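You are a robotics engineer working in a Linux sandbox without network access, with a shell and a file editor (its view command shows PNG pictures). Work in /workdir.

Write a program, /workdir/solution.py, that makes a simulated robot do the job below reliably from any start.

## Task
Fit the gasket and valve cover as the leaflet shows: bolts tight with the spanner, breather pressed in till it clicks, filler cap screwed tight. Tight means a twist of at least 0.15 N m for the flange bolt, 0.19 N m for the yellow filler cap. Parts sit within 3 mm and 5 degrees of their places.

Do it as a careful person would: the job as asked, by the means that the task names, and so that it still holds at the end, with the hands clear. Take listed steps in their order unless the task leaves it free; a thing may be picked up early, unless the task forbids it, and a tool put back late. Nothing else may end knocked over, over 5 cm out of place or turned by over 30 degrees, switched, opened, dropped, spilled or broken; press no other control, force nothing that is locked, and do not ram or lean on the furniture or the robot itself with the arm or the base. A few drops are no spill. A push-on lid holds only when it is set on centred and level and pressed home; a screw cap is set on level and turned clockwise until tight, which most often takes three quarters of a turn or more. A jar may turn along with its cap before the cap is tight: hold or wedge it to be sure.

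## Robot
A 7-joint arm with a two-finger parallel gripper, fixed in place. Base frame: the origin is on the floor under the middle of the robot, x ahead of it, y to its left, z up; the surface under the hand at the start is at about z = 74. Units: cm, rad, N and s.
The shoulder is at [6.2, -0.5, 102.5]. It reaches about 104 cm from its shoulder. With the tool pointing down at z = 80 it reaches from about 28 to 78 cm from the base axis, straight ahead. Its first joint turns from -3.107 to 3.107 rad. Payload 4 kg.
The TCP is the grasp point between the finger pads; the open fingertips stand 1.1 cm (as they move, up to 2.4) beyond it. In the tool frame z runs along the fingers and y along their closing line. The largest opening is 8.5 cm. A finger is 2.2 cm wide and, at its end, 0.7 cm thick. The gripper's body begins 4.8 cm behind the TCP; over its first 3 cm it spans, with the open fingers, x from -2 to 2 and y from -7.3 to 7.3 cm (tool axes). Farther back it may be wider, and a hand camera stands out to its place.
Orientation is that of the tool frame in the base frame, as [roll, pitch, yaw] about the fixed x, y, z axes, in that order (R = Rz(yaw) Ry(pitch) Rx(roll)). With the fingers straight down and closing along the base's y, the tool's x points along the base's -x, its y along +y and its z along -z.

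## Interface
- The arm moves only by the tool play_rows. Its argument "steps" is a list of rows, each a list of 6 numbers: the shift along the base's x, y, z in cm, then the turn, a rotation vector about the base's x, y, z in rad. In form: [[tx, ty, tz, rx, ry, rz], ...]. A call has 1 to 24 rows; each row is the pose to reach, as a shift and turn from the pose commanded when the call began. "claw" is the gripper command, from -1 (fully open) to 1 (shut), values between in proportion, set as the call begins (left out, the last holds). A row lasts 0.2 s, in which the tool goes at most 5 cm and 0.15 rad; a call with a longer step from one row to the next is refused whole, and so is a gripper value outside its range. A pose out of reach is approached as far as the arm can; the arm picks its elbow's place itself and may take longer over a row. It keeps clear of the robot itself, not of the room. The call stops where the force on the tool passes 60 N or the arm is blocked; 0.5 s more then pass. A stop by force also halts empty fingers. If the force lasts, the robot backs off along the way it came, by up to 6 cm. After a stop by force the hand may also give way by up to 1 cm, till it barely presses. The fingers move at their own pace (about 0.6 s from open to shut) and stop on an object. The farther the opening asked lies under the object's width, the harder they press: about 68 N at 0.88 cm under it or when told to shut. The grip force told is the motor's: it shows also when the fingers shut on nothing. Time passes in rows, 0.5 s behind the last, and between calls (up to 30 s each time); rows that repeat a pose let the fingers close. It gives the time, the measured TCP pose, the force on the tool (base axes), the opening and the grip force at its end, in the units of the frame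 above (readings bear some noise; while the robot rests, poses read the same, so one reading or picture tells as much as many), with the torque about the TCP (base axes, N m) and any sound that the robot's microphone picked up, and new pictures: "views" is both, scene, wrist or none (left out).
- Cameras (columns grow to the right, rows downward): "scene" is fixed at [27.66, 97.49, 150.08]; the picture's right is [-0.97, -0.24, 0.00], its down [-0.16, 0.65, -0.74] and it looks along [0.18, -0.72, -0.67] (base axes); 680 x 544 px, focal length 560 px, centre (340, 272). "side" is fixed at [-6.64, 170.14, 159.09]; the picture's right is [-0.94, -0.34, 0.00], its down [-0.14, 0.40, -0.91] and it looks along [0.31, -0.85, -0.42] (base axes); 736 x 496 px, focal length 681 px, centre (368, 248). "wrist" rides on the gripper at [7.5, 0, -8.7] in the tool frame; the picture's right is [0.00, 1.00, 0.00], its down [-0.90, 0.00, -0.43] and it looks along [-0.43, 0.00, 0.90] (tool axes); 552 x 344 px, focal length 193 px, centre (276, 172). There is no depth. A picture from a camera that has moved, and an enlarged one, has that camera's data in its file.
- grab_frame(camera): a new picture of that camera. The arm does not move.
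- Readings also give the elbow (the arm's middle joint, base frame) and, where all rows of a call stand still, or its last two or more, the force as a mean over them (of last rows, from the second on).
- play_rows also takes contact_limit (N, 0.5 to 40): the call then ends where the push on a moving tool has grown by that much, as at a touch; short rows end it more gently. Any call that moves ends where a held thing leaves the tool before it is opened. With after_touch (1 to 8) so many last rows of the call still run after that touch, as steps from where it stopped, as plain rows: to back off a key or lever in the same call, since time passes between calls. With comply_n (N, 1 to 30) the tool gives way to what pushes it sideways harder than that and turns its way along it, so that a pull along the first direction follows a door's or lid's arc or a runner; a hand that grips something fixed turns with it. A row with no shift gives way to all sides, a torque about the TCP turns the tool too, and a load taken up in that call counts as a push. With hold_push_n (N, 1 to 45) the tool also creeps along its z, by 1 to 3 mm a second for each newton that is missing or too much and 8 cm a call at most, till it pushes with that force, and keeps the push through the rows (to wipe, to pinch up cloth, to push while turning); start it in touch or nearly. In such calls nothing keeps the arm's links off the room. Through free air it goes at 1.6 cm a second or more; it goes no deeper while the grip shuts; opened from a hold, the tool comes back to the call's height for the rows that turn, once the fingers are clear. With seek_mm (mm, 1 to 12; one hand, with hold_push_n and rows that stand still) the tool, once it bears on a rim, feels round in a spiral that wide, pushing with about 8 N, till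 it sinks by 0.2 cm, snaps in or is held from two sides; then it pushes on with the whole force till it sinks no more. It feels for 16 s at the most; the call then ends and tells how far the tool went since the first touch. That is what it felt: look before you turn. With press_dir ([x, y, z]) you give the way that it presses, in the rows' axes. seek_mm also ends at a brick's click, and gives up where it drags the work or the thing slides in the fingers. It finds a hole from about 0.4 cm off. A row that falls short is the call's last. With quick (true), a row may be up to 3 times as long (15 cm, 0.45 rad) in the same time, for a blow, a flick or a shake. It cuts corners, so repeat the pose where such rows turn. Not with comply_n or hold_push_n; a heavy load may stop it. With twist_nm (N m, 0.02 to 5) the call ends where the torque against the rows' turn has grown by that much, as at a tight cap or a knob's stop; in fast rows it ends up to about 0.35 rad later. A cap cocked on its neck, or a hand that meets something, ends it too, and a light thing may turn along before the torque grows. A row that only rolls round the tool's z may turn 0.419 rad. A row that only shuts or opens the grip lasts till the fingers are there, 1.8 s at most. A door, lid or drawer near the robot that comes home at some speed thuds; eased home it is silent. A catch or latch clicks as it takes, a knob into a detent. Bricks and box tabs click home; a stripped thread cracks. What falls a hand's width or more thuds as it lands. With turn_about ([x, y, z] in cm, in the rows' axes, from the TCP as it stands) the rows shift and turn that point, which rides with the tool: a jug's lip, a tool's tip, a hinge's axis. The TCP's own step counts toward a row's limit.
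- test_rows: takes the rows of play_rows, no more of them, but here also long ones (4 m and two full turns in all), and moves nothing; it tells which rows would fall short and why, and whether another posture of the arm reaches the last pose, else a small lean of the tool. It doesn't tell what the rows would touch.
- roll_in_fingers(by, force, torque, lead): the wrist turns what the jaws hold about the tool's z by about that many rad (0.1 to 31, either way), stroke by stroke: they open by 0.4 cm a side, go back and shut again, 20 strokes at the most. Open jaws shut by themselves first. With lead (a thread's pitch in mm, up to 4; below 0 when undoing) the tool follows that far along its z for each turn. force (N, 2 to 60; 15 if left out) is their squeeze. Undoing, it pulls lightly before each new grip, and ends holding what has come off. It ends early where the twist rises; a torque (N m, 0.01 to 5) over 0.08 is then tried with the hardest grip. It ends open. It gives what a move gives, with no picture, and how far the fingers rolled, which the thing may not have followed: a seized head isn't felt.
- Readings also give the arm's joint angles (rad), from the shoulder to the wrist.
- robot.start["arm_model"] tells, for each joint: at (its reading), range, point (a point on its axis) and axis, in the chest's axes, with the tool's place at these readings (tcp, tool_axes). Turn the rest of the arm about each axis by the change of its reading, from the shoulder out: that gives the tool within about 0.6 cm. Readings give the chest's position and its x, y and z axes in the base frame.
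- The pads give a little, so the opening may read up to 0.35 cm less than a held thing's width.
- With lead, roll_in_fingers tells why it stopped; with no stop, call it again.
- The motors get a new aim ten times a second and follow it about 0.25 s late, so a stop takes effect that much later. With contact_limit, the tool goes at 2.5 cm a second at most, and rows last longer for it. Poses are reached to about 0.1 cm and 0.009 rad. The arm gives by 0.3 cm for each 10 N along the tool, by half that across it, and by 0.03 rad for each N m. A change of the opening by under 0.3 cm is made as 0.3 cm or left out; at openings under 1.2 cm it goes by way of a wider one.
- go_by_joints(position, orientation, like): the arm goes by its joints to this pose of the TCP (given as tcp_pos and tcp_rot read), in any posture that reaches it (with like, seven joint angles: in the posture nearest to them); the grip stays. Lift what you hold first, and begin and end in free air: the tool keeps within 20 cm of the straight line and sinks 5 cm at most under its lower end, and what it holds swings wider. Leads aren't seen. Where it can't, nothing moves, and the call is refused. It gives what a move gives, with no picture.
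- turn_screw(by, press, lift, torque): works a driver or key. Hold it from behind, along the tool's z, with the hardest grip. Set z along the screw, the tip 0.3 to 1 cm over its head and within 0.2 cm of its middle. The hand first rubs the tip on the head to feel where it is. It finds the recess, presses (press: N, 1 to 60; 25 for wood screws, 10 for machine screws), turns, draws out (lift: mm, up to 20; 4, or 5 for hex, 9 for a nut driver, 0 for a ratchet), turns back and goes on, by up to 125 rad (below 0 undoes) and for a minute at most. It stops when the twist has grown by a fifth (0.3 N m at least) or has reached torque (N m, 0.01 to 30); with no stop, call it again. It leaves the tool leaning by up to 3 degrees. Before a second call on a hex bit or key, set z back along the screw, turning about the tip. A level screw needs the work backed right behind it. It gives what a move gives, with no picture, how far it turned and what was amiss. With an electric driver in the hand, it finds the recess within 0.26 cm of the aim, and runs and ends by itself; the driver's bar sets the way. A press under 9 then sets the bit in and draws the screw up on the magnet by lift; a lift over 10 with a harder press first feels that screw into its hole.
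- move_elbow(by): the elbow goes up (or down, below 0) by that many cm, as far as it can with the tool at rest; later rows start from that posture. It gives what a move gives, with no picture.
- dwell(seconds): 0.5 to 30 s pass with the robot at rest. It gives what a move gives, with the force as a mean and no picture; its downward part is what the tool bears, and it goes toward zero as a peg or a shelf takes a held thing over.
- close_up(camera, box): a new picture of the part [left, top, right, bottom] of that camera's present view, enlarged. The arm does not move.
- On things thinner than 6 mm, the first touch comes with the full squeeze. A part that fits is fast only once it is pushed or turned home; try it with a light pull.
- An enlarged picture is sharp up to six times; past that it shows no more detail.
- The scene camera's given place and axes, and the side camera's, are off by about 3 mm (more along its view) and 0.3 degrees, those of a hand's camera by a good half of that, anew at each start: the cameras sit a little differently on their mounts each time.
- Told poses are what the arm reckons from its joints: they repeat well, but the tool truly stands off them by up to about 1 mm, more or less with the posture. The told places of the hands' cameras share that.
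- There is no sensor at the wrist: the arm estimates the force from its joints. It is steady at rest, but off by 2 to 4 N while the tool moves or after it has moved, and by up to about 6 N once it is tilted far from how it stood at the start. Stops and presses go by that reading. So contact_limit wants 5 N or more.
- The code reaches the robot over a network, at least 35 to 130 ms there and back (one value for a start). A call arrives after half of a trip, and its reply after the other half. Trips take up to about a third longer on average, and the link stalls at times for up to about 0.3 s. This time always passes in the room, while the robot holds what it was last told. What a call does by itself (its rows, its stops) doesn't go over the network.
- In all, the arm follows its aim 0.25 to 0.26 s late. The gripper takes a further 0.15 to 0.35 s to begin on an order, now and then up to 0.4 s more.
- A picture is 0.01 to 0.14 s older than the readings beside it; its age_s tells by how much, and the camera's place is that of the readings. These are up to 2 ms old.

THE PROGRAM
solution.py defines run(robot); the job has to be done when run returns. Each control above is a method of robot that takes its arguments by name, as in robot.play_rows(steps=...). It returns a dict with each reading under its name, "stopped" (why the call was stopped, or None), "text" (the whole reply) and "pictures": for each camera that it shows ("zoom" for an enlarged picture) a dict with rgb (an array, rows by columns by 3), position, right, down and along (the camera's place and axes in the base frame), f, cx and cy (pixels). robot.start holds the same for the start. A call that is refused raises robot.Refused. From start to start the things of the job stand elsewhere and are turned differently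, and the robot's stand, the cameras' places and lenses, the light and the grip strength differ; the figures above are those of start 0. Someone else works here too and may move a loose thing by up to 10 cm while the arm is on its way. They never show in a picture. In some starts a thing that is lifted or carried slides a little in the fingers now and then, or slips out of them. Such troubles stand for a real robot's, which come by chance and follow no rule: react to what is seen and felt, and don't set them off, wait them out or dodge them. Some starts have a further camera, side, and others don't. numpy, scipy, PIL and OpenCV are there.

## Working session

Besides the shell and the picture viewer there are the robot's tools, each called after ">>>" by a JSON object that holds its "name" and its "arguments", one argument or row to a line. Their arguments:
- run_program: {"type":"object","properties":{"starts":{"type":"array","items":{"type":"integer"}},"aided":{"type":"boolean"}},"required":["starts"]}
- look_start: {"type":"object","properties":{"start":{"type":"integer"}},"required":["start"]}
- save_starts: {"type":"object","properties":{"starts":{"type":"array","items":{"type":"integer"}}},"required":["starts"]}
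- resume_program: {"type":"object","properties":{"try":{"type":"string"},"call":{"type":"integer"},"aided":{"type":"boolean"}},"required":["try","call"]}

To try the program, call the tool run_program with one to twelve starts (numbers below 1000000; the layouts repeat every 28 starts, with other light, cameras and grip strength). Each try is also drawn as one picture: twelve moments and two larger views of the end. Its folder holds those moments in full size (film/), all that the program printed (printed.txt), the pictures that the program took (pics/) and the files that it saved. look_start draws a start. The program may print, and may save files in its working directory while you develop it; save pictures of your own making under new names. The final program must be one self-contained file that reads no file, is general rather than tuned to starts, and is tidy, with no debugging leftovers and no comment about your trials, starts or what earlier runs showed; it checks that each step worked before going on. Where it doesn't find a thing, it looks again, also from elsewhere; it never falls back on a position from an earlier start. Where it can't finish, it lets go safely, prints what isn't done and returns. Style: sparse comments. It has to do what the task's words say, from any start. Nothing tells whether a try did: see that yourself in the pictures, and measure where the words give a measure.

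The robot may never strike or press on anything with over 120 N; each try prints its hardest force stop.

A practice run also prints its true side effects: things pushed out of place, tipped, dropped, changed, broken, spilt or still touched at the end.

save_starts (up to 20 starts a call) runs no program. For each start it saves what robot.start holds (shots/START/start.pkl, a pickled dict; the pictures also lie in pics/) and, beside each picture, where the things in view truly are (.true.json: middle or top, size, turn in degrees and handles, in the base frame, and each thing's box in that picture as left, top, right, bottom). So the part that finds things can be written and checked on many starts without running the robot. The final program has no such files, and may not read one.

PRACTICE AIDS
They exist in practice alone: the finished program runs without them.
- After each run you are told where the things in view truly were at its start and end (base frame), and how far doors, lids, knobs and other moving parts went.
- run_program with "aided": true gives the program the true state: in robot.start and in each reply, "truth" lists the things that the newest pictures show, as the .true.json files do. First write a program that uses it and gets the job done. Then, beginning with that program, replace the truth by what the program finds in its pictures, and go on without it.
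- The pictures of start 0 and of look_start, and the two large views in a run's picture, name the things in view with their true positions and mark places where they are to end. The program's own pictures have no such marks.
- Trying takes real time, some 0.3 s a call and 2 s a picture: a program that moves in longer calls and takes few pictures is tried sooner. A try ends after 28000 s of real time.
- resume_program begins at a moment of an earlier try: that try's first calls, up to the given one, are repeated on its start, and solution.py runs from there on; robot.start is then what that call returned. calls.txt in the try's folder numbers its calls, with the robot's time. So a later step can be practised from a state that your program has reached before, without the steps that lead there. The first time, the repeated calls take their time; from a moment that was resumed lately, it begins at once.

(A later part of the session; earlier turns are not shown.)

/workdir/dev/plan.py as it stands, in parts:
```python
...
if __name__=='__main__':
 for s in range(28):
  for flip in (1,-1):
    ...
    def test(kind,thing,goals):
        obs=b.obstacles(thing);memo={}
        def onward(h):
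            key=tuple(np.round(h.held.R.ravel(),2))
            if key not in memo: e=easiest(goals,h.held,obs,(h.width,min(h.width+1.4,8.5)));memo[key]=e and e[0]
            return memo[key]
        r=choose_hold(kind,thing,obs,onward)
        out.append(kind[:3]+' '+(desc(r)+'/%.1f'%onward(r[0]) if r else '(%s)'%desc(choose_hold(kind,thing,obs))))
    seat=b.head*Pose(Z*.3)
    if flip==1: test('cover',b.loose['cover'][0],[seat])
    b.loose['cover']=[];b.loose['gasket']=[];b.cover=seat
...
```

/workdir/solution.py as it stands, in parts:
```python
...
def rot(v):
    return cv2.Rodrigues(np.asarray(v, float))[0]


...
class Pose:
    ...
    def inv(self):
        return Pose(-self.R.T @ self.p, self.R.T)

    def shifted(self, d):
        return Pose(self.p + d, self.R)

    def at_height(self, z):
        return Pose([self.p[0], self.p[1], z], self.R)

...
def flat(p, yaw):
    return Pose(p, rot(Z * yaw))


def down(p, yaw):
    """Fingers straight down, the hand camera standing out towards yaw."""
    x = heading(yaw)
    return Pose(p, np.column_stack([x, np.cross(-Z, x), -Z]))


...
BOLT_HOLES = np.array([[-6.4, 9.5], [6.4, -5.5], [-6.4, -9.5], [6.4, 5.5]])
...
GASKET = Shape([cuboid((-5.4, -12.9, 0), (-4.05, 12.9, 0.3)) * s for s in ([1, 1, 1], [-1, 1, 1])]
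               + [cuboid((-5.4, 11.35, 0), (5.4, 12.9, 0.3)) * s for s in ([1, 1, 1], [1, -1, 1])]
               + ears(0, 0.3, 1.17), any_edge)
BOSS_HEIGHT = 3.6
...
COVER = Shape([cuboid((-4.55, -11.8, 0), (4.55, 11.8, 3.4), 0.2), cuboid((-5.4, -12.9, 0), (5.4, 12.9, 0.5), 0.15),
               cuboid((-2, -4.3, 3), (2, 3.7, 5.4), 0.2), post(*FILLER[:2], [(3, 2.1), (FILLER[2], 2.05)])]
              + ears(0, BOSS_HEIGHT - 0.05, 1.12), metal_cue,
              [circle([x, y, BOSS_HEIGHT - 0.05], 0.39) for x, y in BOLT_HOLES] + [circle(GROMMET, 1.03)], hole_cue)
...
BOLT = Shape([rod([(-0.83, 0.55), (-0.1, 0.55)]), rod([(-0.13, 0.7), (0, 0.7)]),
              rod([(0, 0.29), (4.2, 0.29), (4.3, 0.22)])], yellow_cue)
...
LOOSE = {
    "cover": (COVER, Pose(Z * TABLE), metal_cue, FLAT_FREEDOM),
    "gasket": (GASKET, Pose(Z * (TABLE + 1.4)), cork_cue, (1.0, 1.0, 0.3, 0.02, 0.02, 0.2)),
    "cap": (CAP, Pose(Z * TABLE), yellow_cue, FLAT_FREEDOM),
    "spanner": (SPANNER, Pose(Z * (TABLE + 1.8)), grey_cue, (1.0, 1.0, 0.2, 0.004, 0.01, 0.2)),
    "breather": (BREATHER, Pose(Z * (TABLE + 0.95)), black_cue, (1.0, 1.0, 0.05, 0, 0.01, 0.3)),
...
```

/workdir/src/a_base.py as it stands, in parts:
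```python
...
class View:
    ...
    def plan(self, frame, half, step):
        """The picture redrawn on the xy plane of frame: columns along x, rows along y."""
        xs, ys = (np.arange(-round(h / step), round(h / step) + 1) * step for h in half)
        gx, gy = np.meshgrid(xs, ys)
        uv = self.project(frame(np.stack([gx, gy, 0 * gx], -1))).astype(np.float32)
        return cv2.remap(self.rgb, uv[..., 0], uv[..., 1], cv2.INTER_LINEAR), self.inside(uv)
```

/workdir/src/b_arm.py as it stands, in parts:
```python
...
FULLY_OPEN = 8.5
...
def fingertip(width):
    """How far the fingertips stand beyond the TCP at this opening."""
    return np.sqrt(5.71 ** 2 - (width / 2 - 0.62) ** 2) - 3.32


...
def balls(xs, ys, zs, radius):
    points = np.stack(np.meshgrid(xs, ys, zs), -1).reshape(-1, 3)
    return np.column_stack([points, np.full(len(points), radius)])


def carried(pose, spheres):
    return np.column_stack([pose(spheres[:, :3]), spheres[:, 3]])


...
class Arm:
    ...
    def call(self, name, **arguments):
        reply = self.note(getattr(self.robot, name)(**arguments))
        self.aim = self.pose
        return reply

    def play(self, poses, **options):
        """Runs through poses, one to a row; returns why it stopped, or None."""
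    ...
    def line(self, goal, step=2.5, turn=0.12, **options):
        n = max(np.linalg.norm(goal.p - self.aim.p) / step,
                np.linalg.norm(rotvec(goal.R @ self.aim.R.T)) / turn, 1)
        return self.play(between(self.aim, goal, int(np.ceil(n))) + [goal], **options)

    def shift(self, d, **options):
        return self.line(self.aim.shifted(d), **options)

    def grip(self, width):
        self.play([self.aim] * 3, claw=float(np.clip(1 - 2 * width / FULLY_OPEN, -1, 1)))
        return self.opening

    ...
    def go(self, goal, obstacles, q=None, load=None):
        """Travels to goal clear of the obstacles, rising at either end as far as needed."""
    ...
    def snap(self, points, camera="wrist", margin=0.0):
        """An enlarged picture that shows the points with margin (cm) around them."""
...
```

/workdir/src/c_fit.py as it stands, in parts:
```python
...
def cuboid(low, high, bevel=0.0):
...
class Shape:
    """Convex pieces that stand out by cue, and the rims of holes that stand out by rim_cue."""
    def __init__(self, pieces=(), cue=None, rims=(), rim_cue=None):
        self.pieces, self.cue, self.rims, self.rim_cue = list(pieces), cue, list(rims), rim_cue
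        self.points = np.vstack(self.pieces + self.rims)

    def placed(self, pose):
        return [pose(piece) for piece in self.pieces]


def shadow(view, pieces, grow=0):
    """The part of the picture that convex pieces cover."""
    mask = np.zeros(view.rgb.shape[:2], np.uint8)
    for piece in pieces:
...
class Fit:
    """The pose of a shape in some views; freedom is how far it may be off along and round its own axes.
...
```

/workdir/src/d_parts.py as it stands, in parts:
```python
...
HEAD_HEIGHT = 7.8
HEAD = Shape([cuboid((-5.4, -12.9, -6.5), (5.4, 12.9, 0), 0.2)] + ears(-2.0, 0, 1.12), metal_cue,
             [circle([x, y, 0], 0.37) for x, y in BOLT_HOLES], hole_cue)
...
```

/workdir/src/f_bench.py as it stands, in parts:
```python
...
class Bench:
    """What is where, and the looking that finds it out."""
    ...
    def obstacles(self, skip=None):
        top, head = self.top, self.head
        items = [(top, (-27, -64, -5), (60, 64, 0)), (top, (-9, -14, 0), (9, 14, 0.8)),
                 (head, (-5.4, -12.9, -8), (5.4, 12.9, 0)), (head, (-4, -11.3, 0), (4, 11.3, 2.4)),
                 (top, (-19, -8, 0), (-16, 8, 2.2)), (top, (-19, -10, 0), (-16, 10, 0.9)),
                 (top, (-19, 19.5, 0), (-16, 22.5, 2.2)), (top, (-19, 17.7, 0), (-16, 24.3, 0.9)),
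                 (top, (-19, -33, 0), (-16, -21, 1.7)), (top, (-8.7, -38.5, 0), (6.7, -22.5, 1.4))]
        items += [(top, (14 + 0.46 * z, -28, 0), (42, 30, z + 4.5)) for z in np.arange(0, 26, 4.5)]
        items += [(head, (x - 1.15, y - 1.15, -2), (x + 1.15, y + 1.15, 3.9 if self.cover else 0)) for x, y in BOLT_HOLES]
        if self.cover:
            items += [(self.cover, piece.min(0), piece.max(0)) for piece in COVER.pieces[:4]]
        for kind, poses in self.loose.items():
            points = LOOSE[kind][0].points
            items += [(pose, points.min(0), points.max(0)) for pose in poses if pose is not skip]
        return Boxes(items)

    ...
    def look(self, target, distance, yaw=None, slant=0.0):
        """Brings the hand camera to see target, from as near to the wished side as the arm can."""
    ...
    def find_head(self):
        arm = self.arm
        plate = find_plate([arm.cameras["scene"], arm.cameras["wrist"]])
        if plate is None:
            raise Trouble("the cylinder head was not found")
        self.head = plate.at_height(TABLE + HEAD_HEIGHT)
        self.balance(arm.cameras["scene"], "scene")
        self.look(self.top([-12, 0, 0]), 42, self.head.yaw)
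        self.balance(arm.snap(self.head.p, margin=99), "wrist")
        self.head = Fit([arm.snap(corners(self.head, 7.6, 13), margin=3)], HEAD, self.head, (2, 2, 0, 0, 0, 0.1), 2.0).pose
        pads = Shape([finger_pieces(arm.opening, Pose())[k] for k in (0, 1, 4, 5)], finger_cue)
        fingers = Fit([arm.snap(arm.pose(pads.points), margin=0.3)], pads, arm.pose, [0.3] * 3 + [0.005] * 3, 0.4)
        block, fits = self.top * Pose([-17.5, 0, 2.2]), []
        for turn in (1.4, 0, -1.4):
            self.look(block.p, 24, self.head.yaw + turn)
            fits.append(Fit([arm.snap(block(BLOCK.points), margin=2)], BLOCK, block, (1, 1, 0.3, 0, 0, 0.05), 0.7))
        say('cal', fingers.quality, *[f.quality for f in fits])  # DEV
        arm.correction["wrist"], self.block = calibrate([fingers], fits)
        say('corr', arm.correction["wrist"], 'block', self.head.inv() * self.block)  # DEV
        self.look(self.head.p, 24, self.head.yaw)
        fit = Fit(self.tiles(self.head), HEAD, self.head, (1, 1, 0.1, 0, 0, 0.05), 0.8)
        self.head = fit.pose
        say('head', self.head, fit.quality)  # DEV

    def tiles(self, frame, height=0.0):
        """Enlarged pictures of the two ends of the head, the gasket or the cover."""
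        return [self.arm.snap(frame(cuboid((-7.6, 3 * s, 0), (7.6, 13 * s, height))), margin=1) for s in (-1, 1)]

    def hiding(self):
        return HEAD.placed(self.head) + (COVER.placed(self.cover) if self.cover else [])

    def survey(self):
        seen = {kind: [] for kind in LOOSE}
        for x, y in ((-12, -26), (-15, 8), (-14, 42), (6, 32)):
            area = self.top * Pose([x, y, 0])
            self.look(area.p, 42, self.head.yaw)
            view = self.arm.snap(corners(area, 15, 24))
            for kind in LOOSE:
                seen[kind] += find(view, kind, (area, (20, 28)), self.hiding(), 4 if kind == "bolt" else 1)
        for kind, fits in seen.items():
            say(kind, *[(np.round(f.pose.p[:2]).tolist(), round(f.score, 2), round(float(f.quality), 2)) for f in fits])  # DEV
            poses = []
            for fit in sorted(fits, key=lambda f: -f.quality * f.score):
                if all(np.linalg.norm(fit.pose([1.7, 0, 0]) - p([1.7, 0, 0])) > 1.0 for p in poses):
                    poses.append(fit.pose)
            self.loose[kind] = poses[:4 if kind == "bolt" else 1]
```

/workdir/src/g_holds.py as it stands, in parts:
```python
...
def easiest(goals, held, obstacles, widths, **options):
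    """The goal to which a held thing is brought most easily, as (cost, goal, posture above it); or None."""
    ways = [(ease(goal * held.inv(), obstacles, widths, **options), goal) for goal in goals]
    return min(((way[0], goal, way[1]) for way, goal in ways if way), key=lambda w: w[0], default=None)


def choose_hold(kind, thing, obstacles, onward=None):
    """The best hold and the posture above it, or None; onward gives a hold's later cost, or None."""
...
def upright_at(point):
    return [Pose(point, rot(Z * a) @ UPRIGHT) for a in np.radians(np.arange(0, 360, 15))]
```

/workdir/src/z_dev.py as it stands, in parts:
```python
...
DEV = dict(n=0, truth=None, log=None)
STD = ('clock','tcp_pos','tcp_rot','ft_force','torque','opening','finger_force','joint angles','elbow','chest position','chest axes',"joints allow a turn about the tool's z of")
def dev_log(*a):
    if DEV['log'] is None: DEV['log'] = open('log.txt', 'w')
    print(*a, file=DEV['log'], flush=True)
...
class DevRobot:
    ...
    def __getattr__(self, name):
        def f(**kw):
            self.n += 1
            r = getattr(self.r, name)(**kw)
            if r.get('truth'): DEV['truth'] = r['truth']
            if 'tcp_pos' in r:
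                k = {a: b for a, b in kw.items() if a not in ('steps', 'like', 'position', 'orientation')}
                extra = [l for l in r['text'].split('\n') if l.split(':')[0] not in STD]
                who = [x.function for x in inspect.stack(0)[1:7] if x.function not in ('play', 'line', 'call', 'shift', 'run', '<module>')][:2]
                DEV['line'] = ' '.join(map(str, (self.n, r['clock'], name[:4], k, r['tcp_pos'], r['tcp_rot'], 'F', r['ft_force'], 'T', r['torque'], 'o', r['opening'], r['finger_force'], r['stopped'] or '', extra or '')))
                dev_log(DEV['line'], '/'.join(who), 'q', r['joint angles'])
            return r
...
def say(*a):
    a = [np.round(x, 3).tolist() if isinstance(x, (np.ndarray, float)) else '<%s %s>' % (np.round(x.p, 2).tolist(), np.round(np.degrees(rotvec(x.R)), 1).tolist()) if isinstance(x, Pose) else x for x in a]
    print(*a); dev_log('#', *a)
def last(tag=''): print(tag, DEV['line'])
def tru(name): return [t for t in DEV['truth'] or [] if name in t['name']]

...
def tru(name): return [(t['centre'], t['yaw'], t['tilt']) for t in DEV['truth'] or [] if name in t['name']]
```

```bash
cd /workdir && python3 - <<'E'
p='/workdir/src/c_fit.py';s=open(p).read()
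s=s.replace("""        return [pose(piece) for piece in self.pieces]

""","""        return [pose(piece) for piece in self.pieces]

    def moved(self, pose):
        return Shape(self.placed(pose), self.cue, [pose(rim) for rim in self.rims], self.rim_cue)

""",1)
s=s.replace("""        self.points = np.vstack(self.pieces + self.rims)
""","""        self.points = np.vstack(self.pieces + self.rims)
        self.middle = (self.points.min(0) + self.points.max(0)) / 2
""")
open(p,'w').write(s)
p='/workdir/src/b_arm.py';s=open(p).read()
s=s.replace("""    def grip(self, width):""","""    def settle(self, goal, tip=(0, 0, 2), **options):
        \"\"\"Goes to goal and trims the aim until the point tip of the tool is there.\"\"\"
        stop = self.line(goal, **options)
        for _ in range(2):
            miss = goal(tip) - self.pose(tip)
            if stop or np.abs(miss).max() < 0.06:
                break
            stop = self.play([self.aim.shifted(np.clip(miss, -0.2, 0.2))] * 2)
        return stop

    def grip(self, width):""")
open(p,'w').write(s)
p='/workdir/src/f_bench.py';s=open(p).read()
s+='''
    def pictures(self, kind, pose, margin=1.0):
        shape = LOOSE[kind][0]
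        if kind in ("cover", "gasket"):
            return self.tiles(pose, shape.points[:, 2].max())
        return [self.arm.snap(pose(shape.points), margin=margin)]

    def locate(self, kind, guess, yaw=None):
        shape = LOOSE[kind][0]
        middle = guess(shape.middle)
        self.look(middle, 26 if kind in ("cover", "gasket") else 20, yaw)
        views = self.pictures(kind, guess, 1.5)
        return Fit(views, shape, guess, LOOSE[kind][3], 0.6, self.hiding()), views
'''
open(p,'w').write(s)
p='/workdir/src/z_dev.py';s=open(p).read()
s=s.replace("extra = [l for l in r['text'].split('\\n') if l.split(':')[0] not in STD]","extra = [l for l in r['text'].split('\\n') if l.split(':')[0] not in STD and l != r['stopped']]")
s=s.replace("r['stopped'] or '', extra","(r['stopped'] or '').split('; the commanded')[0], extra")
s=s.replace("k = {a: b for a, b","k = {a: round(b, 2) if isinstance(b, float) else b for a, b")
s+='''
def dev_enc(x):
    if isinstance(x, Pose): return ('POSE', x.p.tolist(), x.R.tolist())
    if isinstance(x, np.ndarray): return ('ARR', x.tolist())
    if isinstance(x, dict): return {k: dev_enc(v) for k, v in x.items() if not isinstance(v, (Arm, Bench, View))}
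    if isinstance(x, list): return [dev_enc(v) for v in x]
    if isinstance(x, np.generic): return x.item()
    return x if isinstance(x, (int, float, str, set, tuple)) else None
def dev_dec(x):
    if isinstance(x, tuple) and x and x[0] == 'POSE': return Pose(x[1], x[2])
    if isinstance(x, tuple) and x and x[0] == 'ARR': return np.array(x[1])
    if isinstance(x, dict): return {k: dev_dec(v) for k, v in x.items()}
    if isinstance(x, list): return [dev_dec(v) for v in x]
    return x
def dev_mark(job, name):
    dev_log('MARK', name, job.arm.robot.n)
    open('state_%s.txt' % name, 'w').write(repr(dev_enc(dict(name=name, n=job.arm.robot.n, arm=dict(correction=job.arm.correction, gain=job.arm.gain, aim=job.arm.aim), bench=vars(job.bench), job=vars(job)))))
STATE = None
def dev_resume(job):
    if STATE is None: return None
    s = dev_dec(STATE)
    vars(job.arm).update(s['arm']); vars(job.bench).update(s['bench']); vars(job).update({k: v for k, v in s['job'].items() if v is not None})
    job.arm.robot.n += s['n']
    return s['name']
'''
open(p,'w').write(s)
E
cat > build.sh <<'E'
#!/bin/bash
# build.sh exp.py [run_dir_prefix mark]
cd /workdir
cat $(ls src/[a-y]_*.py) src/z_dev.py $1 > solution.py
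if [ -n "$2" ]; then d=$(ls -d runs/$2* | head -1); echo "STATE = $(cat $d/state_$3.txt)" >> solution.py; echo $d $(grep "MARK $3 " $d/log.txt); fi
python3 -c "exec(open('/workdir/solution.py').read())" && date
E
cat > src/h_job.py <<'E'


# ---------------------------------------------------------------- the job

IN_HAND = (0.6, 0.04, 0.4, 0.02, 0.15, 0.02)


class Job:
    def __init__(self, robot):
        self.arm = Arm(robot)
        self.bench = Bench(self.arm)

    def in_hand(self, kind, held, views=None):
        arm = self.arm
        views = views or self.bench.pictures(kind, arm.pose * held)
        pads = Pose([0, 0, fingertip(arm.opening) - 0.5])
        fit = Fit(views, LOOSE[kind][0].moved(pads.inv() * held), arm.pose * pads, IN_HAND, 0.5)
        say('in hand', kind, (arm.pose * pads).inv() * fit.pose, fit.quality, 'middle', (fit.pose * pads.inv() * held)(LOOSE[kind][0].middle), *[t for t in tru(kind) if np.linalg.norm(t[0] - arm.pose.p) < 10])  # DEV
        return arm.pose.inv() * fit.pose * pads.inv() * held

    def take(self, kind, thing, goals):
        arm, bench = self.arm, self.bench
        obstacles = bench.obstacles(thing)
        bench.loose[kind].remove(thing)
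        memo = {}

        def onward(hold):
            key = tuple(np.round(hold.held.R.ravel(), 2))
            if key not in memo:
                way = easiest(goals, hold.held, obstacles, (hold.width, min(hold.width + 1.4, FULLY_OPEN)), clearance=-1 if kind == "gasket" else 0.04)
                memo[key] = way and way[0]
            return memo[key]

        fit, views = bench.locate(kind, thing)
        thing = fit.pose
        hold, q = choose_hold(kind, thing, obstacles, onward)
        say('take', kind, thing, fit.quality, hold.cost, hold.gape)  # DEV
        arm.grip(hold.gape)
        bench.loose[kind].append(thing)
        bench.go((thing * hold.tool).shifted(HOVER * Z), q)
        bench.loose[kind].remove(thing)
        fit = Fit(views + bench.pictures(kind, thing), LOOSE[kind][0], thing, LOOSE[kind][3], 0.4)
        say('again', thing.inv() * fit.pose, fit.quality)  # DEV
        grasp = fit.pose * hold.tool
        say(arm.settle(grasp, contact_limit=10))
        arm.grip(1.0 if kind == "gasket" else 0); last()
        arm.shift(HOVER * Z)
        return hold, self.in_hand(kind, hold.held)

    def load(self, kind, held):
        points = LOOSE[kind][0].points
        low, high = points.min(0), points.max(0)
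        return carried(held, balls(*[np.linspace(a, b, int((b - a) / 3) + 2) for a, b in zip(low, high)], 0.1))
E
cat > exp/e5.py <<'E'

def run(robot):
    robot = DevRobot(robot)
    j = Job(robot); arm, b = j.arm, j.bench
    at = dev_resume(j)
    scene = lambda p, m=4: arm.snap(p, 'scene', m)
    if not at:
        b.find_head()
        b.survey()
        hold, held = j.take('gasket', b.loose['gasket'][0], [b.head.shifted(Z)])
        b.go((b.head * held.inv()).shifted(4 * Z), load=j.load('gasket', held))
        held = j.in_hand('gasket', held)
        goal = (b.head * Pose([0, 0, 0.7], rot(Y * .06))) * held.inv()
        arm.settle(goal.shifted(Z), contact_limit=8)
        arm.shift(-1.4 * Z, step=.15, contact_limit=6); last()
        arm.grip(2.0)
        arm.shift(5 * Z)
        b.look(b.head.p, 24, b.head.yaw)
        f = Fit(b.tiles(b.head), GASKET, b.head, (.5, .5, .3, .05, .05, .02), .5); say('laid', b.head.inv() * f.pose, f.quality, tru('gasket'))
        dev_mark(j, 'cover')
    seat = b.head * Pose(Z * .3)
    if at in (None, 'cover'):
        hold, held = j.take('cover', b.loose['cover'][0], [seat])
        b.go((seat * held.inv()).shifted(4 * Z), load=j.load('cover', held))
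        held = j.in_hand('cover', held)
        goal = seat * held.inv()
        arm.settle(goal.shifted(Z), contact_limit=8); last()
        arm.shift(-1.5 * Z, step=.15, contact_limit=10); last(); say('cover at', seat.inv() * arm.pose * held)
        arm.grip(hold.gape)
        arm.shift(5 * Z)
        b.cover = seat
        b.look(seat.p + 3 * Z, 24, b.head.yaw)
        f = Fit(b.tiles(seat, 4), COVER, seat, (.5, .5, .3, .05, .05, .02), .5); say('laid', seat.inv() * f.pose, f.quality, tru('cover'))
        scene(seat.p, 14)
        b.cover = flat(f.pose.p, f.pose.yaw).at_height(seat.p[2])
        dev_mark(j, 'bolt')
    for k in (0, 1):
        mouth = b.cover(np.r_[BOLT_HOLES[k], BOSS_HEIGHT])
        goals = upright_at(mouth + 3.3 * Z)
        bolt = min(b.loose['bolt'], key=lambda p: (choose_hold('bolt', p, b.obstacles(p), lambda h: 0.0) or [HOLDS['bolt'][-1]])[0].cost)
        hold, held = j.take('bolt', bolt, goals)
        cost, goal, q = easiest(goals, held, b.obstacles(), (0.6, 2.0))
        b.go((goal * held.inv()).shifted(4 * Z), q, load=j.load('bolt', held))
        arm.line((goal * held.inv()).shifted(2 * Z))
        held = j.in_hand('bolt', held, [arm.snap(np.vstack([(arm.pose * held)(BOLT.points), mouth]), margin=1)])
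        tip = held([4.3, 0, 0])
        arm.settle((goal * held.inv()).shifted(1.3 * Z), tip); last()
        arm.snap(mouth, margin=1); scene(mouth); say(mouth, [t for t in tru('bolt') if t[0][2] > 80])
        arm.shift(-1.6 * Z, step=.15, contact_limit=6); last()
        scene(mouth)
        arm.grip(2.2)
        arm.shift(-4 * arm.pose.R[:, 2] + Z)
        arm.snap(mouth, margin=2); say([t for t in tru('bolt') if t[0][2] > 80])
        top = down(mouth + (0.65 + 2.39) * Z, b.head.yaw + np.pi / 2)
        b.go(top.shifted(3 * Z))
        arm.snap(mouth, margin=1)
        arm.settle(top, contact_limit=8); last()
        dev_mark(j, 'roll%d' % k)
        arm.call('roll_in_fingers', by=31, force=15, torque=0.05, lead=1.0); last()
        arm.shift(3 * Z)
        arm.snap(mouth, margin=1); scene(mouth); say([t for t in tru('bolt') if t[0][2] > 80])
    dev_mark(j, 'end')
E
./build.sh exp/e5.py
```

```text
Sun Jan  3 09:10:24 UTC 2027
```

>>> {"name": "run_program", "arguments": {
  "starts": [16,27],
  "aided": true
}}

```text
start 16: the program crashed; ended at 77 s after 24 calls; force stops 0; side effects: none; picture: runs/009_start16/film.png
truly, at the start (base frame, cm): cork gasket middle [56.0, -25.5, 75.5], turned -90.0 degrees; small valve cover middle [60.2, 42.3, 76.7], turned -88.0 degrees; flange bolt middle [44.9, 24.8, 74.5], turned -122.0 degrees; flange bolt middle [37.4, 20.5, 74.5], turned 66.0 degrees; flange bolt middle [43.9, 17.7, 74.5], turned 121.0 degrees; flange bolt middle [46.8, -9.4, 74.5], turned -175.0 degrees; breather valve middle [53.2, 24.4, 74.9], turned -135.0 degrees; yellow filler cap middle [38.2, 34.0, 75.7], turned -163.0 degrees; combination spanner middle [39.5, -22.0, 75.8], turned -90.0 degrees
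truly, at the end (base frame, cm): cork gasket middle [56.0, -25.5, 75.5], turned -90.0 degrees; small valve cover middle [60.2, 42.3, 76.7], turned -88.0 degrees; flange bolt middle [44.9, 24.8, 74.5], turned -122.0 degrees; flange bolt middle [37.4, 20.5, 74.5], turned 66.0 degrees; flange bolt middle [43.9, 17.7, 74.5], turned 121.0 degrees; flange bolt middle [46.8, -9.4, 74.5], turned -175.0 degrees; breather valve middle [53.2, 24.4, 74.9], turned -135.0 degrees; yellow filler cap middle [38.2, 34.0, 75.7], turned -163.0 degrees; combination spanner middle [39.5, -22.0, 75.8], turned -90.0 degrees
cal 0.657 1.0 1.0 1.0
corr <[-0.07, 0.02, 0.37] [0.1, 0.1, 0.1]> block <[-17.23, -0.27, -5.51] [-0.0, -0.0, -0.1]>
head <[57.14, 4.95, 82.12] [0.0, 0.0, -0.1]> 0.693
cover ([60.0, 42.0], 0.77, 0.81)
gasket ([56.0, -26.0], 0.51, 0.93)
cap ([38.0, 34.0], 0.63, 0.87) ([38.0, 34.0], 0.73, 0.91)
spanner ([39.0, -15.0], 0.84, 0.97)
breather ([53.0, 24.0], 0.8, 0.84) ([52.0, 23.0], 0.77, 0.65) ([52.0, 24.0], 0.79, 0.87)
bolt ([47.0, -11.0], 0.7, 0.76) ([46.0, 18.0], 0.78, 0.93) ([47.0, -11.0], 0.74, 0.81) ([36.0, 21.0], 0.72, 0.76) ([44.0, 26.0], 0.75, 0.72) ([44.0, 26.0], 0.79, 0.93) ([36.0, 21.0], 0.68, 0.84)
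Traceback (most recent call last):
  File "solution.py", line 1183, in run
    hold, held = j.take('gasket', b.loose['gasket'][0], [b.head.shifted(Z)])
                 ~~~~~~^^^^^^^^^^^^^^^^^^^^^^^^^^^^^^^^^^^^^^^^^^^^^^^^^^^^^
  File "solution.py", line 1081, in take
    hold, q = choose_hold(kind, thing, obstacles, onward)
    ^^^^^^^
TypeError: cannot unpack non-iterable NoneType object

start 27: the program crashed; ended at 78 s after 24 calls; force stops 0; side effects: none; picture: runs/009_start27/film.png
truly, at the start (base frame, cm): cork gasket middle [56.0, -20.5, 75.5], turned -90.0 degrees; small valve cover middle [60.6, 41.5, 76.7], turned -94.0 degrees; flange bolt middle [42.4, -3.5, 74.5], turned -20.0 degrees; flange bolt middle [51.8, -5.7, 74.5], turned -85.0 degrees; flange bolt middle [45.0, 12.6, 74.5], turned -169.0 degrees; flange bolt middle [44.9, -5.3, 74.5], turned -118.0 degrees; breather valve middle [40.8, 24.4, 74.9], turned -90.0 degrees; yellow filler cap middle [46.7, 36.3, 75.7], turned -13.0 degrees; combination spanner middle [39.5, -17.0, 75.8], turned -90.0 degrees; leaflet middle [82.6, 5.5, 87.3], turned -86.0 degrees
truly, at the end (base frame, cm): cork gasket middle [56.0, -20.5, 75.5], turned -90.0 degrees; small valve cover middle [60.6, 41.5, 76.7], turned -94.0 degrees; flange bolt middle [42.4, -3.5, 74.5], turned -20.0 degrees; flange bolt middle [51.8, -5.7, 74.5], turned -85.0 degrees; flange bolt middle [45.0, 12.6, 74.5], turned -169.0 degrees; flange bolt middle [44.9, -5.3, 74.5], turned -118.0 degrees; breather valve middle [40.8, 24.4, 74.9], turned -90.0 degrees; yellow filler cap middle [46.7, 36.3, 75.7], turned -13.0 degrees; combination spanner middle [39.5, -17.0, 75.8], turned -90.0 degrees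; leaflet middle [82.6, 5.5, 87.3], turned -86.0 degrees
cal 0.546 0.929 0.973 0.964
corr <[-0.08, 0.03, 0.33] [0.2, -0.1, -0.1]> block <[-17.15, 0.5, -5.53] [-0.0, 0.0, 0.0]>
head <[57.0, 9.97, 82.05] [0.0, 0.0, 0.2]> 0.566
cover ([61.0, 41.0], 0.77, 0.84)
gasket ([56.0, -20.0], 0.58, 0.98)
cap ([47.0, 36.0], 0.65, 0.92) ([47.0, 36.0], 0.71, 0.98)
spanner ([39.0, -9.0], 0.74, 0.9)
breather ([41.0, 23.0], 0.77, 0.95)
bolt ([53.0, -6.0], 0.77, 0.86) ([44.0, -4.0], 0.75, 0.88) ([42.0, -2.0], 0.74, 0.79) ([44.0, -4.0], 0.72, 0.93) ([45.0, 14.0], 0.76, 0.87) ([42.0, -2.0], 0.71, 0.68) ([52.0, -6.0], 0.54, 0.55)
Traceback (most recent call last):
  File "solution.py", line 1183, in run
    hold, held = j.take('gasket', b.loose['gasket'][0], [b.head.shifted(Z)])
                 ~~~~~~^^^^^^^^^^^^^^^^^^^^^^^^^^^^^^^^^^^^^^^^^^^^^^^^^^^^^
  File "solution.py", line 1081, in take
    hold, q = choose_hold(kind, thing, obstacles, onward)
    ^^^^^^^
TypeError: cannot unpack non-iterable NoneType object
```

```bash
cd /workdir && python3 - <<'E'
p='/workdir/src/f_bench.py';s=open(p).read()
s=s.replace("(top, (-8.7, -38.5, 0), (6.7, -22.5, 1.4))]","(top, (-2.2, -38.5, 0), (0.2, -22.5, 0.9))]\n        items += [(top, (-8.7, y - 31.1, 0), (6.7, y - 29.9, 1.4)) for y in (-7.4, -2, 2, 7.4)]")
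s=s.replace("HEAD, self.head, (1, 1, 0.1, 0, 0, 0.05)","HEAD, self.head, (1, 1, 0, 0, 0, 0.05)")
s=s.replace("            say(kind, *[","            dev_log(kind, *[").replace("say('cal'","dev_log('cal'")
open(p,'w').write(s)
E
./build.sh exp/e5.py
```

```text
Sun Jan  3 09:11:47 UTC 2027
```

>>> {"name": "run_program", "arguments": {
  "starts": [16,27],
  "aided": true
}}

```text
start 16: the program crashed; ended at 76 s after 24 calls; force stops 0; side effects: none; picture: runs/010_start16/film.png
truly, at the start (base frame, cm): cork gasket middle [56.0, -25.5, 75.5], turned -90.0 degrees; small valve cover middle [60.2, 42.3, 76.7], turned -88.0 degrees; flange bolt middle [44.9, 24.8, 74.5], turned -122.0 degrees; flange bolt middle [37.4, 20.5, 74.5], turned 66.0 degrees; flange bolt middle [43.9, 17.7, 74.5], turned 121.0 degrees; flange bolt middle [46.8, -9.4, 74.5], turned -175.0 degrees; breather valve middle [53.2, 24.4, 74.9], turned -135.0 degrees; yellow filler cap middle [38.2, 34.0, 75.7], turned -163.0 degrees; combination spanner middle [39.5, -22.0, 75.8], turned -90.0 degrees
truly, at the end (base frame, cm): cork gasket middle [56.0, -25.5, 75.5], turned -90.0 degrees; small valve cover middle [60.2, 42.3, 76.7], turned -88.0 degrees; flange bolt middle [44.9, 24.8, 74.5], turned -122.0 degrees; flange bolt middle [37.4, 20.5, 74.5], turned 66.0 degrees; flange bolt middle [43.9, 17.7, 74.5], turned 121.0 degrees; flange bolt middle [46.8, -9.4, 74.5], turned -175.0 degrees; breather valve middle [53.2, 24.4, 74.9], turned -135.0 degrees; yellow filler cap middle [38.2, 34.0, 75.7], turned -163.0 degrees; combination spanner middle [39.5, -22.0, 75.8], turned -90.0 degrees
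corr <[-0.07, 0.02, 0.38] [0.1, 0.1, 0.1]> block <[-17.22, -0.25, -5.52] [0.0, -0.0, -0.1]>
head <[57.23, 4.95, 81.8] [0.0, 0.0, -0.1]> 0.399
Traceback (most recent call last):
  File "solution.py", line 1184, in run
    hold, held = j.take('gasket', b.loose['gasket'][0], [b.head.shifted(Z)])
                 ~~~~~~^^^^^^^^^^^^^^^^^^^^^^^^^^^^^^^^^^^^^^^^^^^^^^^^^^^^^
  File "solution.py", line 1082, in take
    hold, q = choose_hold(kind, thing, obstacles, onward)
    ^^^^^^^
TypeError: cannot unpack non-iterable NoneType object

start 27: the program crashed; ended at 77 s after 24 calls; force stops 0; side effects: none; picture: runs/010_start27/film.png
truly, at the start (base frame, cm): cork gasket middle [56.0, -20.5, 75.5], turned -90.0 degrees; small valve cover middle [60.6, 41.5, 76.7], turned -94.0 degrees; flange bolt middle [42.4, -3.5, 74.5], turned -20.0 degrees; flange bolt middle [51.8, -5.7, 74.5], turned -85.0 degrees; flange bolt middle [45.0, 12.6, 74.5], turned -169.0 degrees; flange bolt middle [44.9, -5.3, 74.5], turned -118.0 degrees; breather valve middle [40.8, 24.4, 74.9], turned -90.0 degrees; yellow filler cap middle [46.7, 36.3, 75.7], turned -13.0 degrees; combination spanner middle [39.5, -17.0, 75.8], turned -90.0 degrees; leaflet middle [82.6, 5.5, 87.3], turned -86.0 degrees
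truly, at the end (base frame, cm): cork gasket middle [56.0, -20.5, 75.5], turned -90.0 degrees; small valve cover middle [60.6, 41.5, 76.7], turned -94.0 degrees; flange bolt middle [42.4, -3.5, 74.5], turned -20.0 degrees; flange bolt middle [51.8, -5.7, 74.5], turned -85.0 degrees; flange bolt middle [45.0, 12.6, 74.5], turned -169.0 degrees; flange bolt middle [44.9, -5.3, 74.5], turned -118.0 degrees; breather valve middle [40.8, 24.4, 74.9], turned -90.0 degrees; yellow filler cap middle [46.7, 36.3, 75.7], turned -13.0 degrees; combination spanner middle [39.5, -17.0, 75.8], turned -90.0 degrees; leaflet middle [82.6, 5.5, 87.3], turned -86.0 degrees
corr <[-0.07, 0.03, 0.33] [0.2, -0.1, -0.1]> block <[-17.15, 0.5, -5.52] [-0.0, 0.0, -0.0]>
head <[56.93, 9.97, 81.8] [0.0, 0.0, 0.2]> 0.402
Traceback (most recent call last):
  File "solution.py", line 1184, in run
    hold, held = j.take('gasket', b.loose['gasket'][0], [b.head.shifted(Z)])
                 ~~~~~~^^^^^^^^^^^^^^^^^^^^^^^^^^^^^^^^^^^^^^^^^^^^^^^^^^^^^
  File "solution.py", line 1082, in take
    hold, q = choose_hold(kind, thing, obstacles, onward)
    ^^^^^^^
TypeError: cannot unpack non-iterable NoneType object
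```

```bash
cd /workdir && python3 dev/pv.py 10_16 7 8 10_27 7 8 -c 2 -k 1.7
```

```text
(no output)
```

View /workdir/dev/v.png

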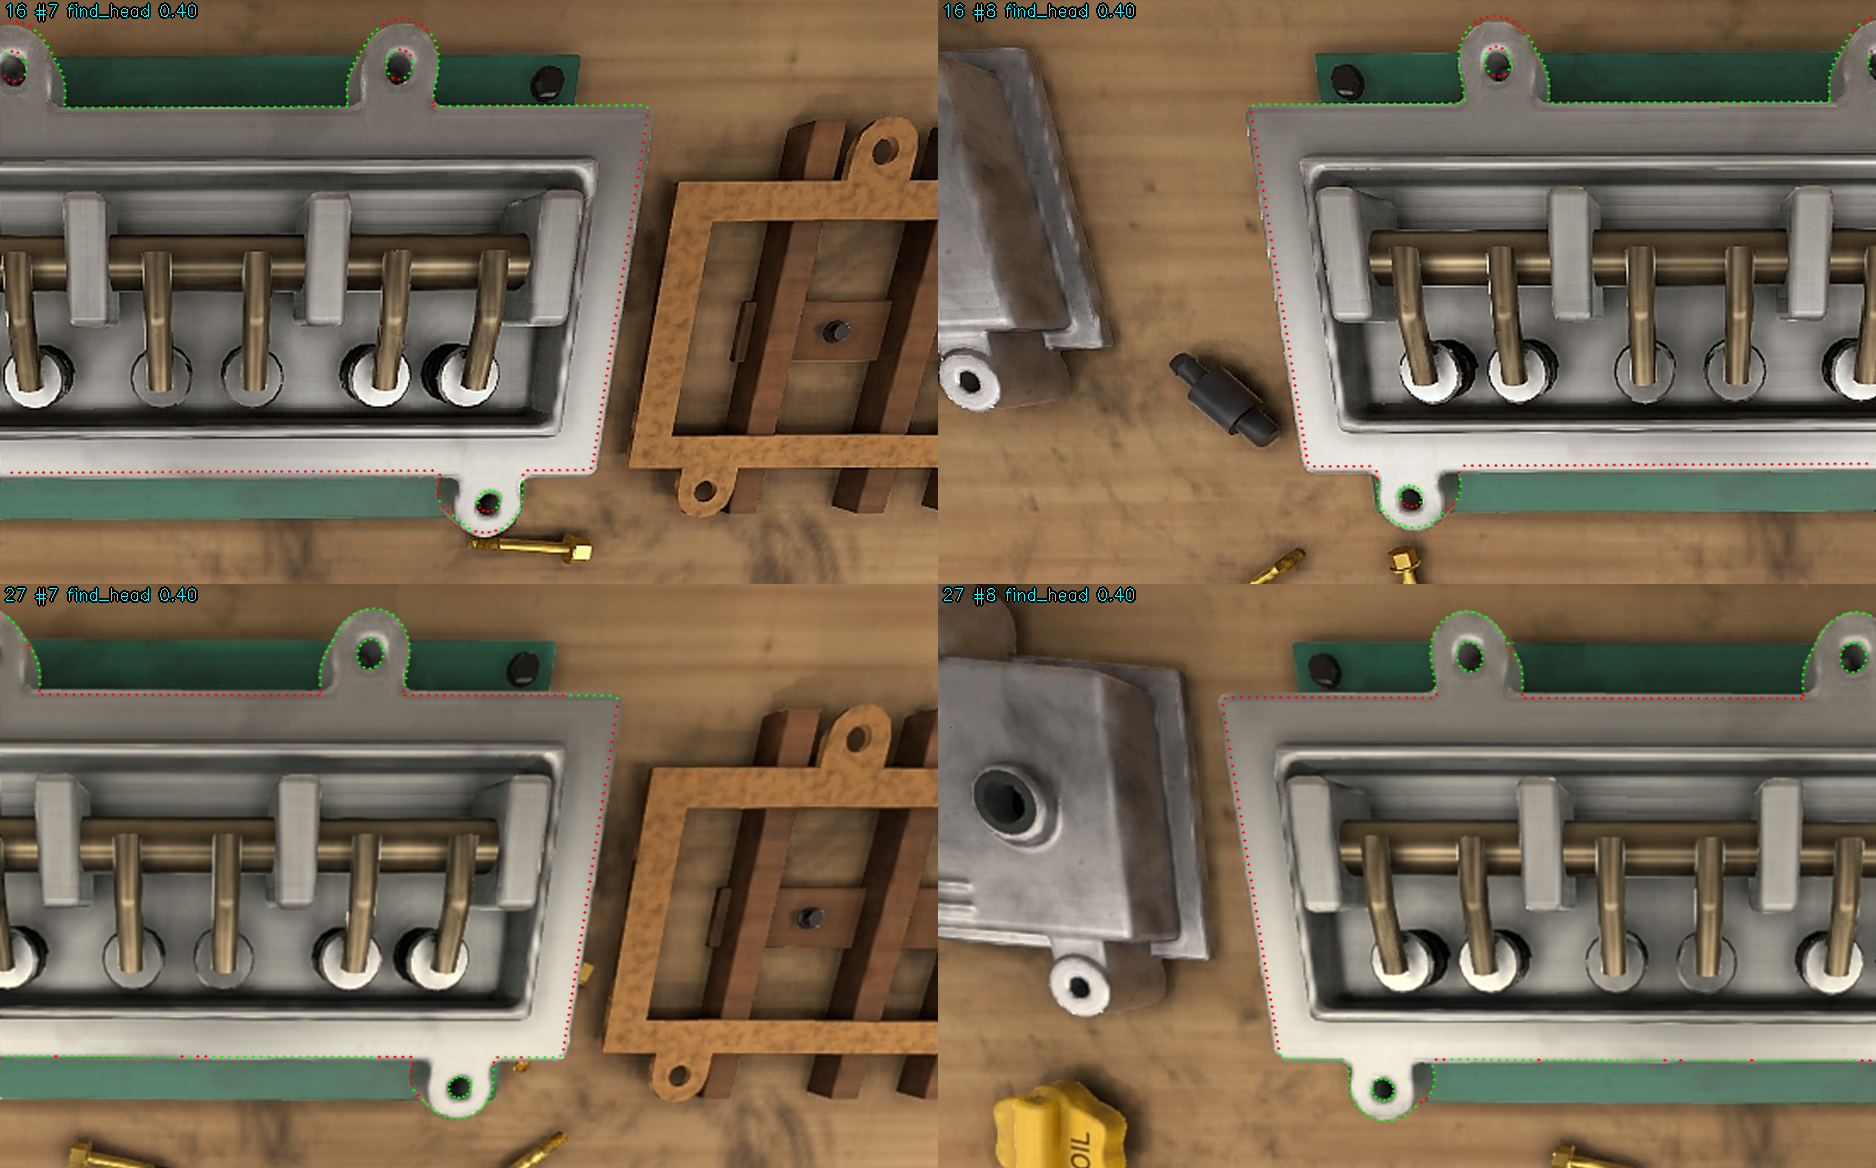

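```bash
cd /workdir && python3 - <<'E'
p='/workdir/src/f_bench.py';s=open(p).read()
s=s.replace("(head, (-5.4, -12.9, -8), (5.4, 12.9, 0)), (head, (-4, -11.3, 0), (4, 11.3, 2.4)),","(head, (-5.5, -13, -8), (5.5, 13, 0)), (head, (-1.9, -11, 0), (1.9, 11, 2.6)),")
open(p,'w').write(s)
p='/workdir/src/d_parts.py';s=open(p).read()
s=s.replace("cuboid((-5.4, -12.9, -6.5), (5.4, 12.9, 0), 0.2)","cuboid((-5.5, -13, -6.5), (5.5, 13, 0), 0.2)")
open(p,'w').write(s)
p='/workdir/src/h_job.py';s=open(p).read()
s=s.replace(', clearance=-1 if kind == "gasket" else 0.04','')
open(p,'w').write(s)
p='/workdir/dev/plan.py';s=open(p).read()
s=s.replace("    if flip==1: test('cover'","    if flip==1: test('gasket',b.loose['gasket'][0],[b.head.shifted(Z)])\n    if flip==1: test('cover'").replace("for s in range(28):","for s in map(int,sys.argv[1:]) if sys.argv[1:] else range(28):")
open(p,'w').write(s)
E
python3 dev/plan.py 16 27 18 19; ./build.sh exp/e5.py
```

```text
16 gas 0.0/0.0/0.0 | cov 0.0/0.0/0.0 | bol 0.2/0.0/0.3 | bol 1.5/0.0/2.5 | bol 0.0/0.0/0.3 | bol (3.0/0.1) | bre 0.2/0.1/0.1 | cap 0.0/0.0/0.0 1.1s
16 bol 0.0/0.1/0.3 | bol 0.0/0.8/0.3 | bol 0.2/0.0/0.3 | bol 1.8/0.1/0.1 | bre 2.8/0.0/1.8 0.6s
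27 gas 0.0/0.0/0.0 | cov 0.0/0.0/0.0 | bol (2.9/0.0L) | bol 0.0/0.4/0.3 | bol 0.8/0.1/0.3 | bol 2.9/0.3/0.3 | bre 0.0/0.1/0.4 | cap 0.0/0.0/0.0 1.0s
27 bol (2.9/0.0L) | bol 2.1/0.0/0.3 | bol 1.5/0.0/0.3 | bol (3.6/0.1L) | bre 1.2/0.0/0.4 1.5s
18 gas (0.9/0.0) | cov 0.0/0.0/0.0 | bol 0.2/0.3/0.2 | bol 0.2/0.1/0.2 | bol 0.0/0.1/0.2 | bol (3.4/0.2L) | bre 0.2/0.1/0.2 | cap 0.0/0.0/0.0 0.9s
18 bol 0.0/0.1/0.2 | bol 0.2/0.1/0.2 | bol 0.0/0.0/0.2 | bol (NONE) | bre (0.6/0.1) 1.0s
19 gas 0.0/0.0/0.0 | cov 1.7/0.0/0.3 | bol 0.0/0.0/0.2 | bol 0.2/0.5/0.2 | bol (3.5/0.2L) | bol 3.2/0.5/1.1 | bre 0.2/0.1/0.0 | cap 0.0/0.0/0.1 1.0s
19 bol 0.0/0.0/0.2 | bol 0.0/0.0/0.4 | bol (NONE) | bol 2.4/1.6/1.2 | bre 0.0/0.6/0.4 1.0s
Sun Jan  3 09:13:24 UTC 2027
```

>>> {"name": "run_program", "arguments": {
  "starts": [16],
  "aided": true
}}

```text
start 16: the program ran to its end; ended at 326 s after 138 calls; force stops 0; side effects: none; picture: runs/011_start16/film.png
truly, at the start (base frame, cm): cork gasket middle [56.0, -25.5, 75.5], turned -90.0 degrees; small valve cover middle [60.2, 42.3, 76.7], turned -88.0 degrees; flange bolt middle [44.9, 24.8, 74.5], turned -122.0 degrees; flange bolt middle [37.4, 20.5, 74.5], turned 66.0 degrees; flange bolt middle [43.9, 17.7, 74.5], turned 121.0 degrees; flange bolt middle [46.8, -9.4, 74.5], turned -175.0 degrees; breather valve middle [53.2, 24.4, 74.9], turned -135.0 degrees; yellow filler cap middle [38.2, 34.0, 75.7], turned -163.0 degrees; combination spanner middle [39.5, -22.0, 75.8], turned -90.0 degrees
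truly, at the end (base frame, cm): cork gasket middle [57.0, 5.0, 82.0], turned -90.0 degrees; small valve cover middle [57.1, 4.9, 84.8], turned -90.0 degrees; flange bolt middle [50.6, 14.5, 84.0], turned -132.0 degrees; flange bolt middle [72.1, -1.6, 74.5], turned -178.0 degrees; flange bolt middle [43.9, 17.7, 74.5], turned 121.0 degrees; flange bolt middle [46.8, -9.4, 74.5], turned -175.0 degrees; breather valve middle [53.2, 24.4, 74.9], turned -135.0 degrees; yellow filler cap middle [38.2, 34.0, 75.7], turned -163.0 degrees; leaflet middle [86.9, 14.1, 87.3], turned -95.0 degrees; combination spanner middle [39.5, -22.0, 75.8], turned -90.0 degrees
t <[-0.25, -0.02, 0.27] [0.0, -1.8, -0.5]> 0.902 middle [45.056, 24.522, 78.308] ([44.8, 24.8, 78.5], -113.0, 85) ([43.9, 17.7, 74.5], 121.0, 85)
refused it found no way there; nothing moved
in hand bolt <[-0.12, 0.06, 0.16] [-0.3, -1.0, 0.6]> 0.959 middle [50.776, 14.301, 89.104] ([50.5, 14.5, 89.5], 130.0, 1)
 92 182.9 play {} [49.08, 16.1, 89.54] [3.128, -1.367, -0.771] F [1.4, 0.1, -1.5] T [-0.59, -0.38, 0.11] o 0.53 64.0  
[50.733, 14.373, 85.7] [([50.5, 14.6, 88.9], 130.0, 2)]
 95 186.1 play {'contact_limit': 6} [49.06, 16.03, 87.97] [3.131, -1.368, -0.775] F [4.6, -1.2, -0.2] T [-0.4, -0.35, 0.14] o 0.53 64.4  
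[([50.6, 14.5, 84.3], 128.0, 0)]
 102 205.1 play {'contact_limit': 8} [50.69, 14.39, 88.77] [3.138, -0.002, 1.571] F [0.9, 1.5, 1.7] T [-0.34, 0.28, 0.02] o 2.2 0.1  
 103 268.8 roll {'by': 31, 'force': 15, 'torque': 0.05, 'lead': 1.0} [50.66, 14.46, 88.51] [3.14, 0.012, 2.951] F [2.0, 1.3, 0.6] T [-0.2, 0.33, 0.09] o 1.63 0.0  ['mean force: [2.15, 1.08, 0.64]', 'fingers rolled: 17.453', 'strokes: 6']
[([50.6, 14.5, 84.0], -132.0, 0)]
take bolt <[35.91, 21.21, 74.68] [0.7, 5.4, -22.9]> 0.969 0.04 1.88
again <[0.0, 0.0, 0.03] [0.0, 0.3, 0.2]> 0.869
None
 114 295.4 play {'claw': 1.0} [37.05, 20.74, 76.67] [-3.133, 0.148, 2.749] F [0.3, 1.4, -0.7] T [-0.53, -0.01, 0.21] o 0.57 64.7  ['mean force: [0.36, 1.29, -0.62]']
in hand bolt <[-0.2, -0.01, 0.19] [-0.1, -2.4, -0.4]> 0.846 middle [37.722, 20.401, 78.43] ([37.5, 20.5, 78.5], 66.0, 85) ([43.9, 17.7, 74.5], 121.0, 85)
in hand bolt <[-0.12, -0.02, 0.17] [0.1, 0.5, 0.2]> 0.812 middle [63.5, -0.469, 89.106] ([63.4, -0.7, 89.4], -28.0, 2)
 122 306.9 play {} [62.94, -2.89, 89.52] [-3.121, -1.354, 1.286] F [0.7, 2.1, -0.9] T [-0.03, 0.28, 0.15] o 0.57 63.7  
[63.507, -0.649, 85.7] [([50.6, 14.5, 84.0], -132.0, 0), ([63.5, -0.8, 88.9], -28.0, 2)]
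 125 310.1 play {'contact_limit': 6} [62.91, -2.81, 88.0] [-3.121, -1.358, 1.286] F [1.2, 5.3, 0.5] T [-0.01, 0.43, 0.21] o 0.57 64.8  
[([50.6, 14.5, 84.0], -132.0, 0)]
 134 322.0 play {'contact_limit': 8} [63.55, -0.69, 88.73] [-3.14, -0.004, 1.569] F [1.8, -0.9, -0.2] T [-0.03, 0.16, -0.03] o 2.2 0.1  
 135 324.4 roll {'by': 31, 'force': 15, 'torque': 0.05, 'lead': 1.0} [63.55, -0.69, 88.74] [-3.141, -0.004, 1.569] F [1.8, -0.9, -0.1] T [-0.04, 0.17, -0.03] o 0.0 53.4 the jaws are shut, and hold nothing ['mean force: [1.81, -0.93, -0.2]', 'fingers rolled: 0.0', 'strokes: 0', 'stopped: the jaws are shut, and hold nothing']
[([50.6, 14.5, 84.0], -132.0, 0)]
```

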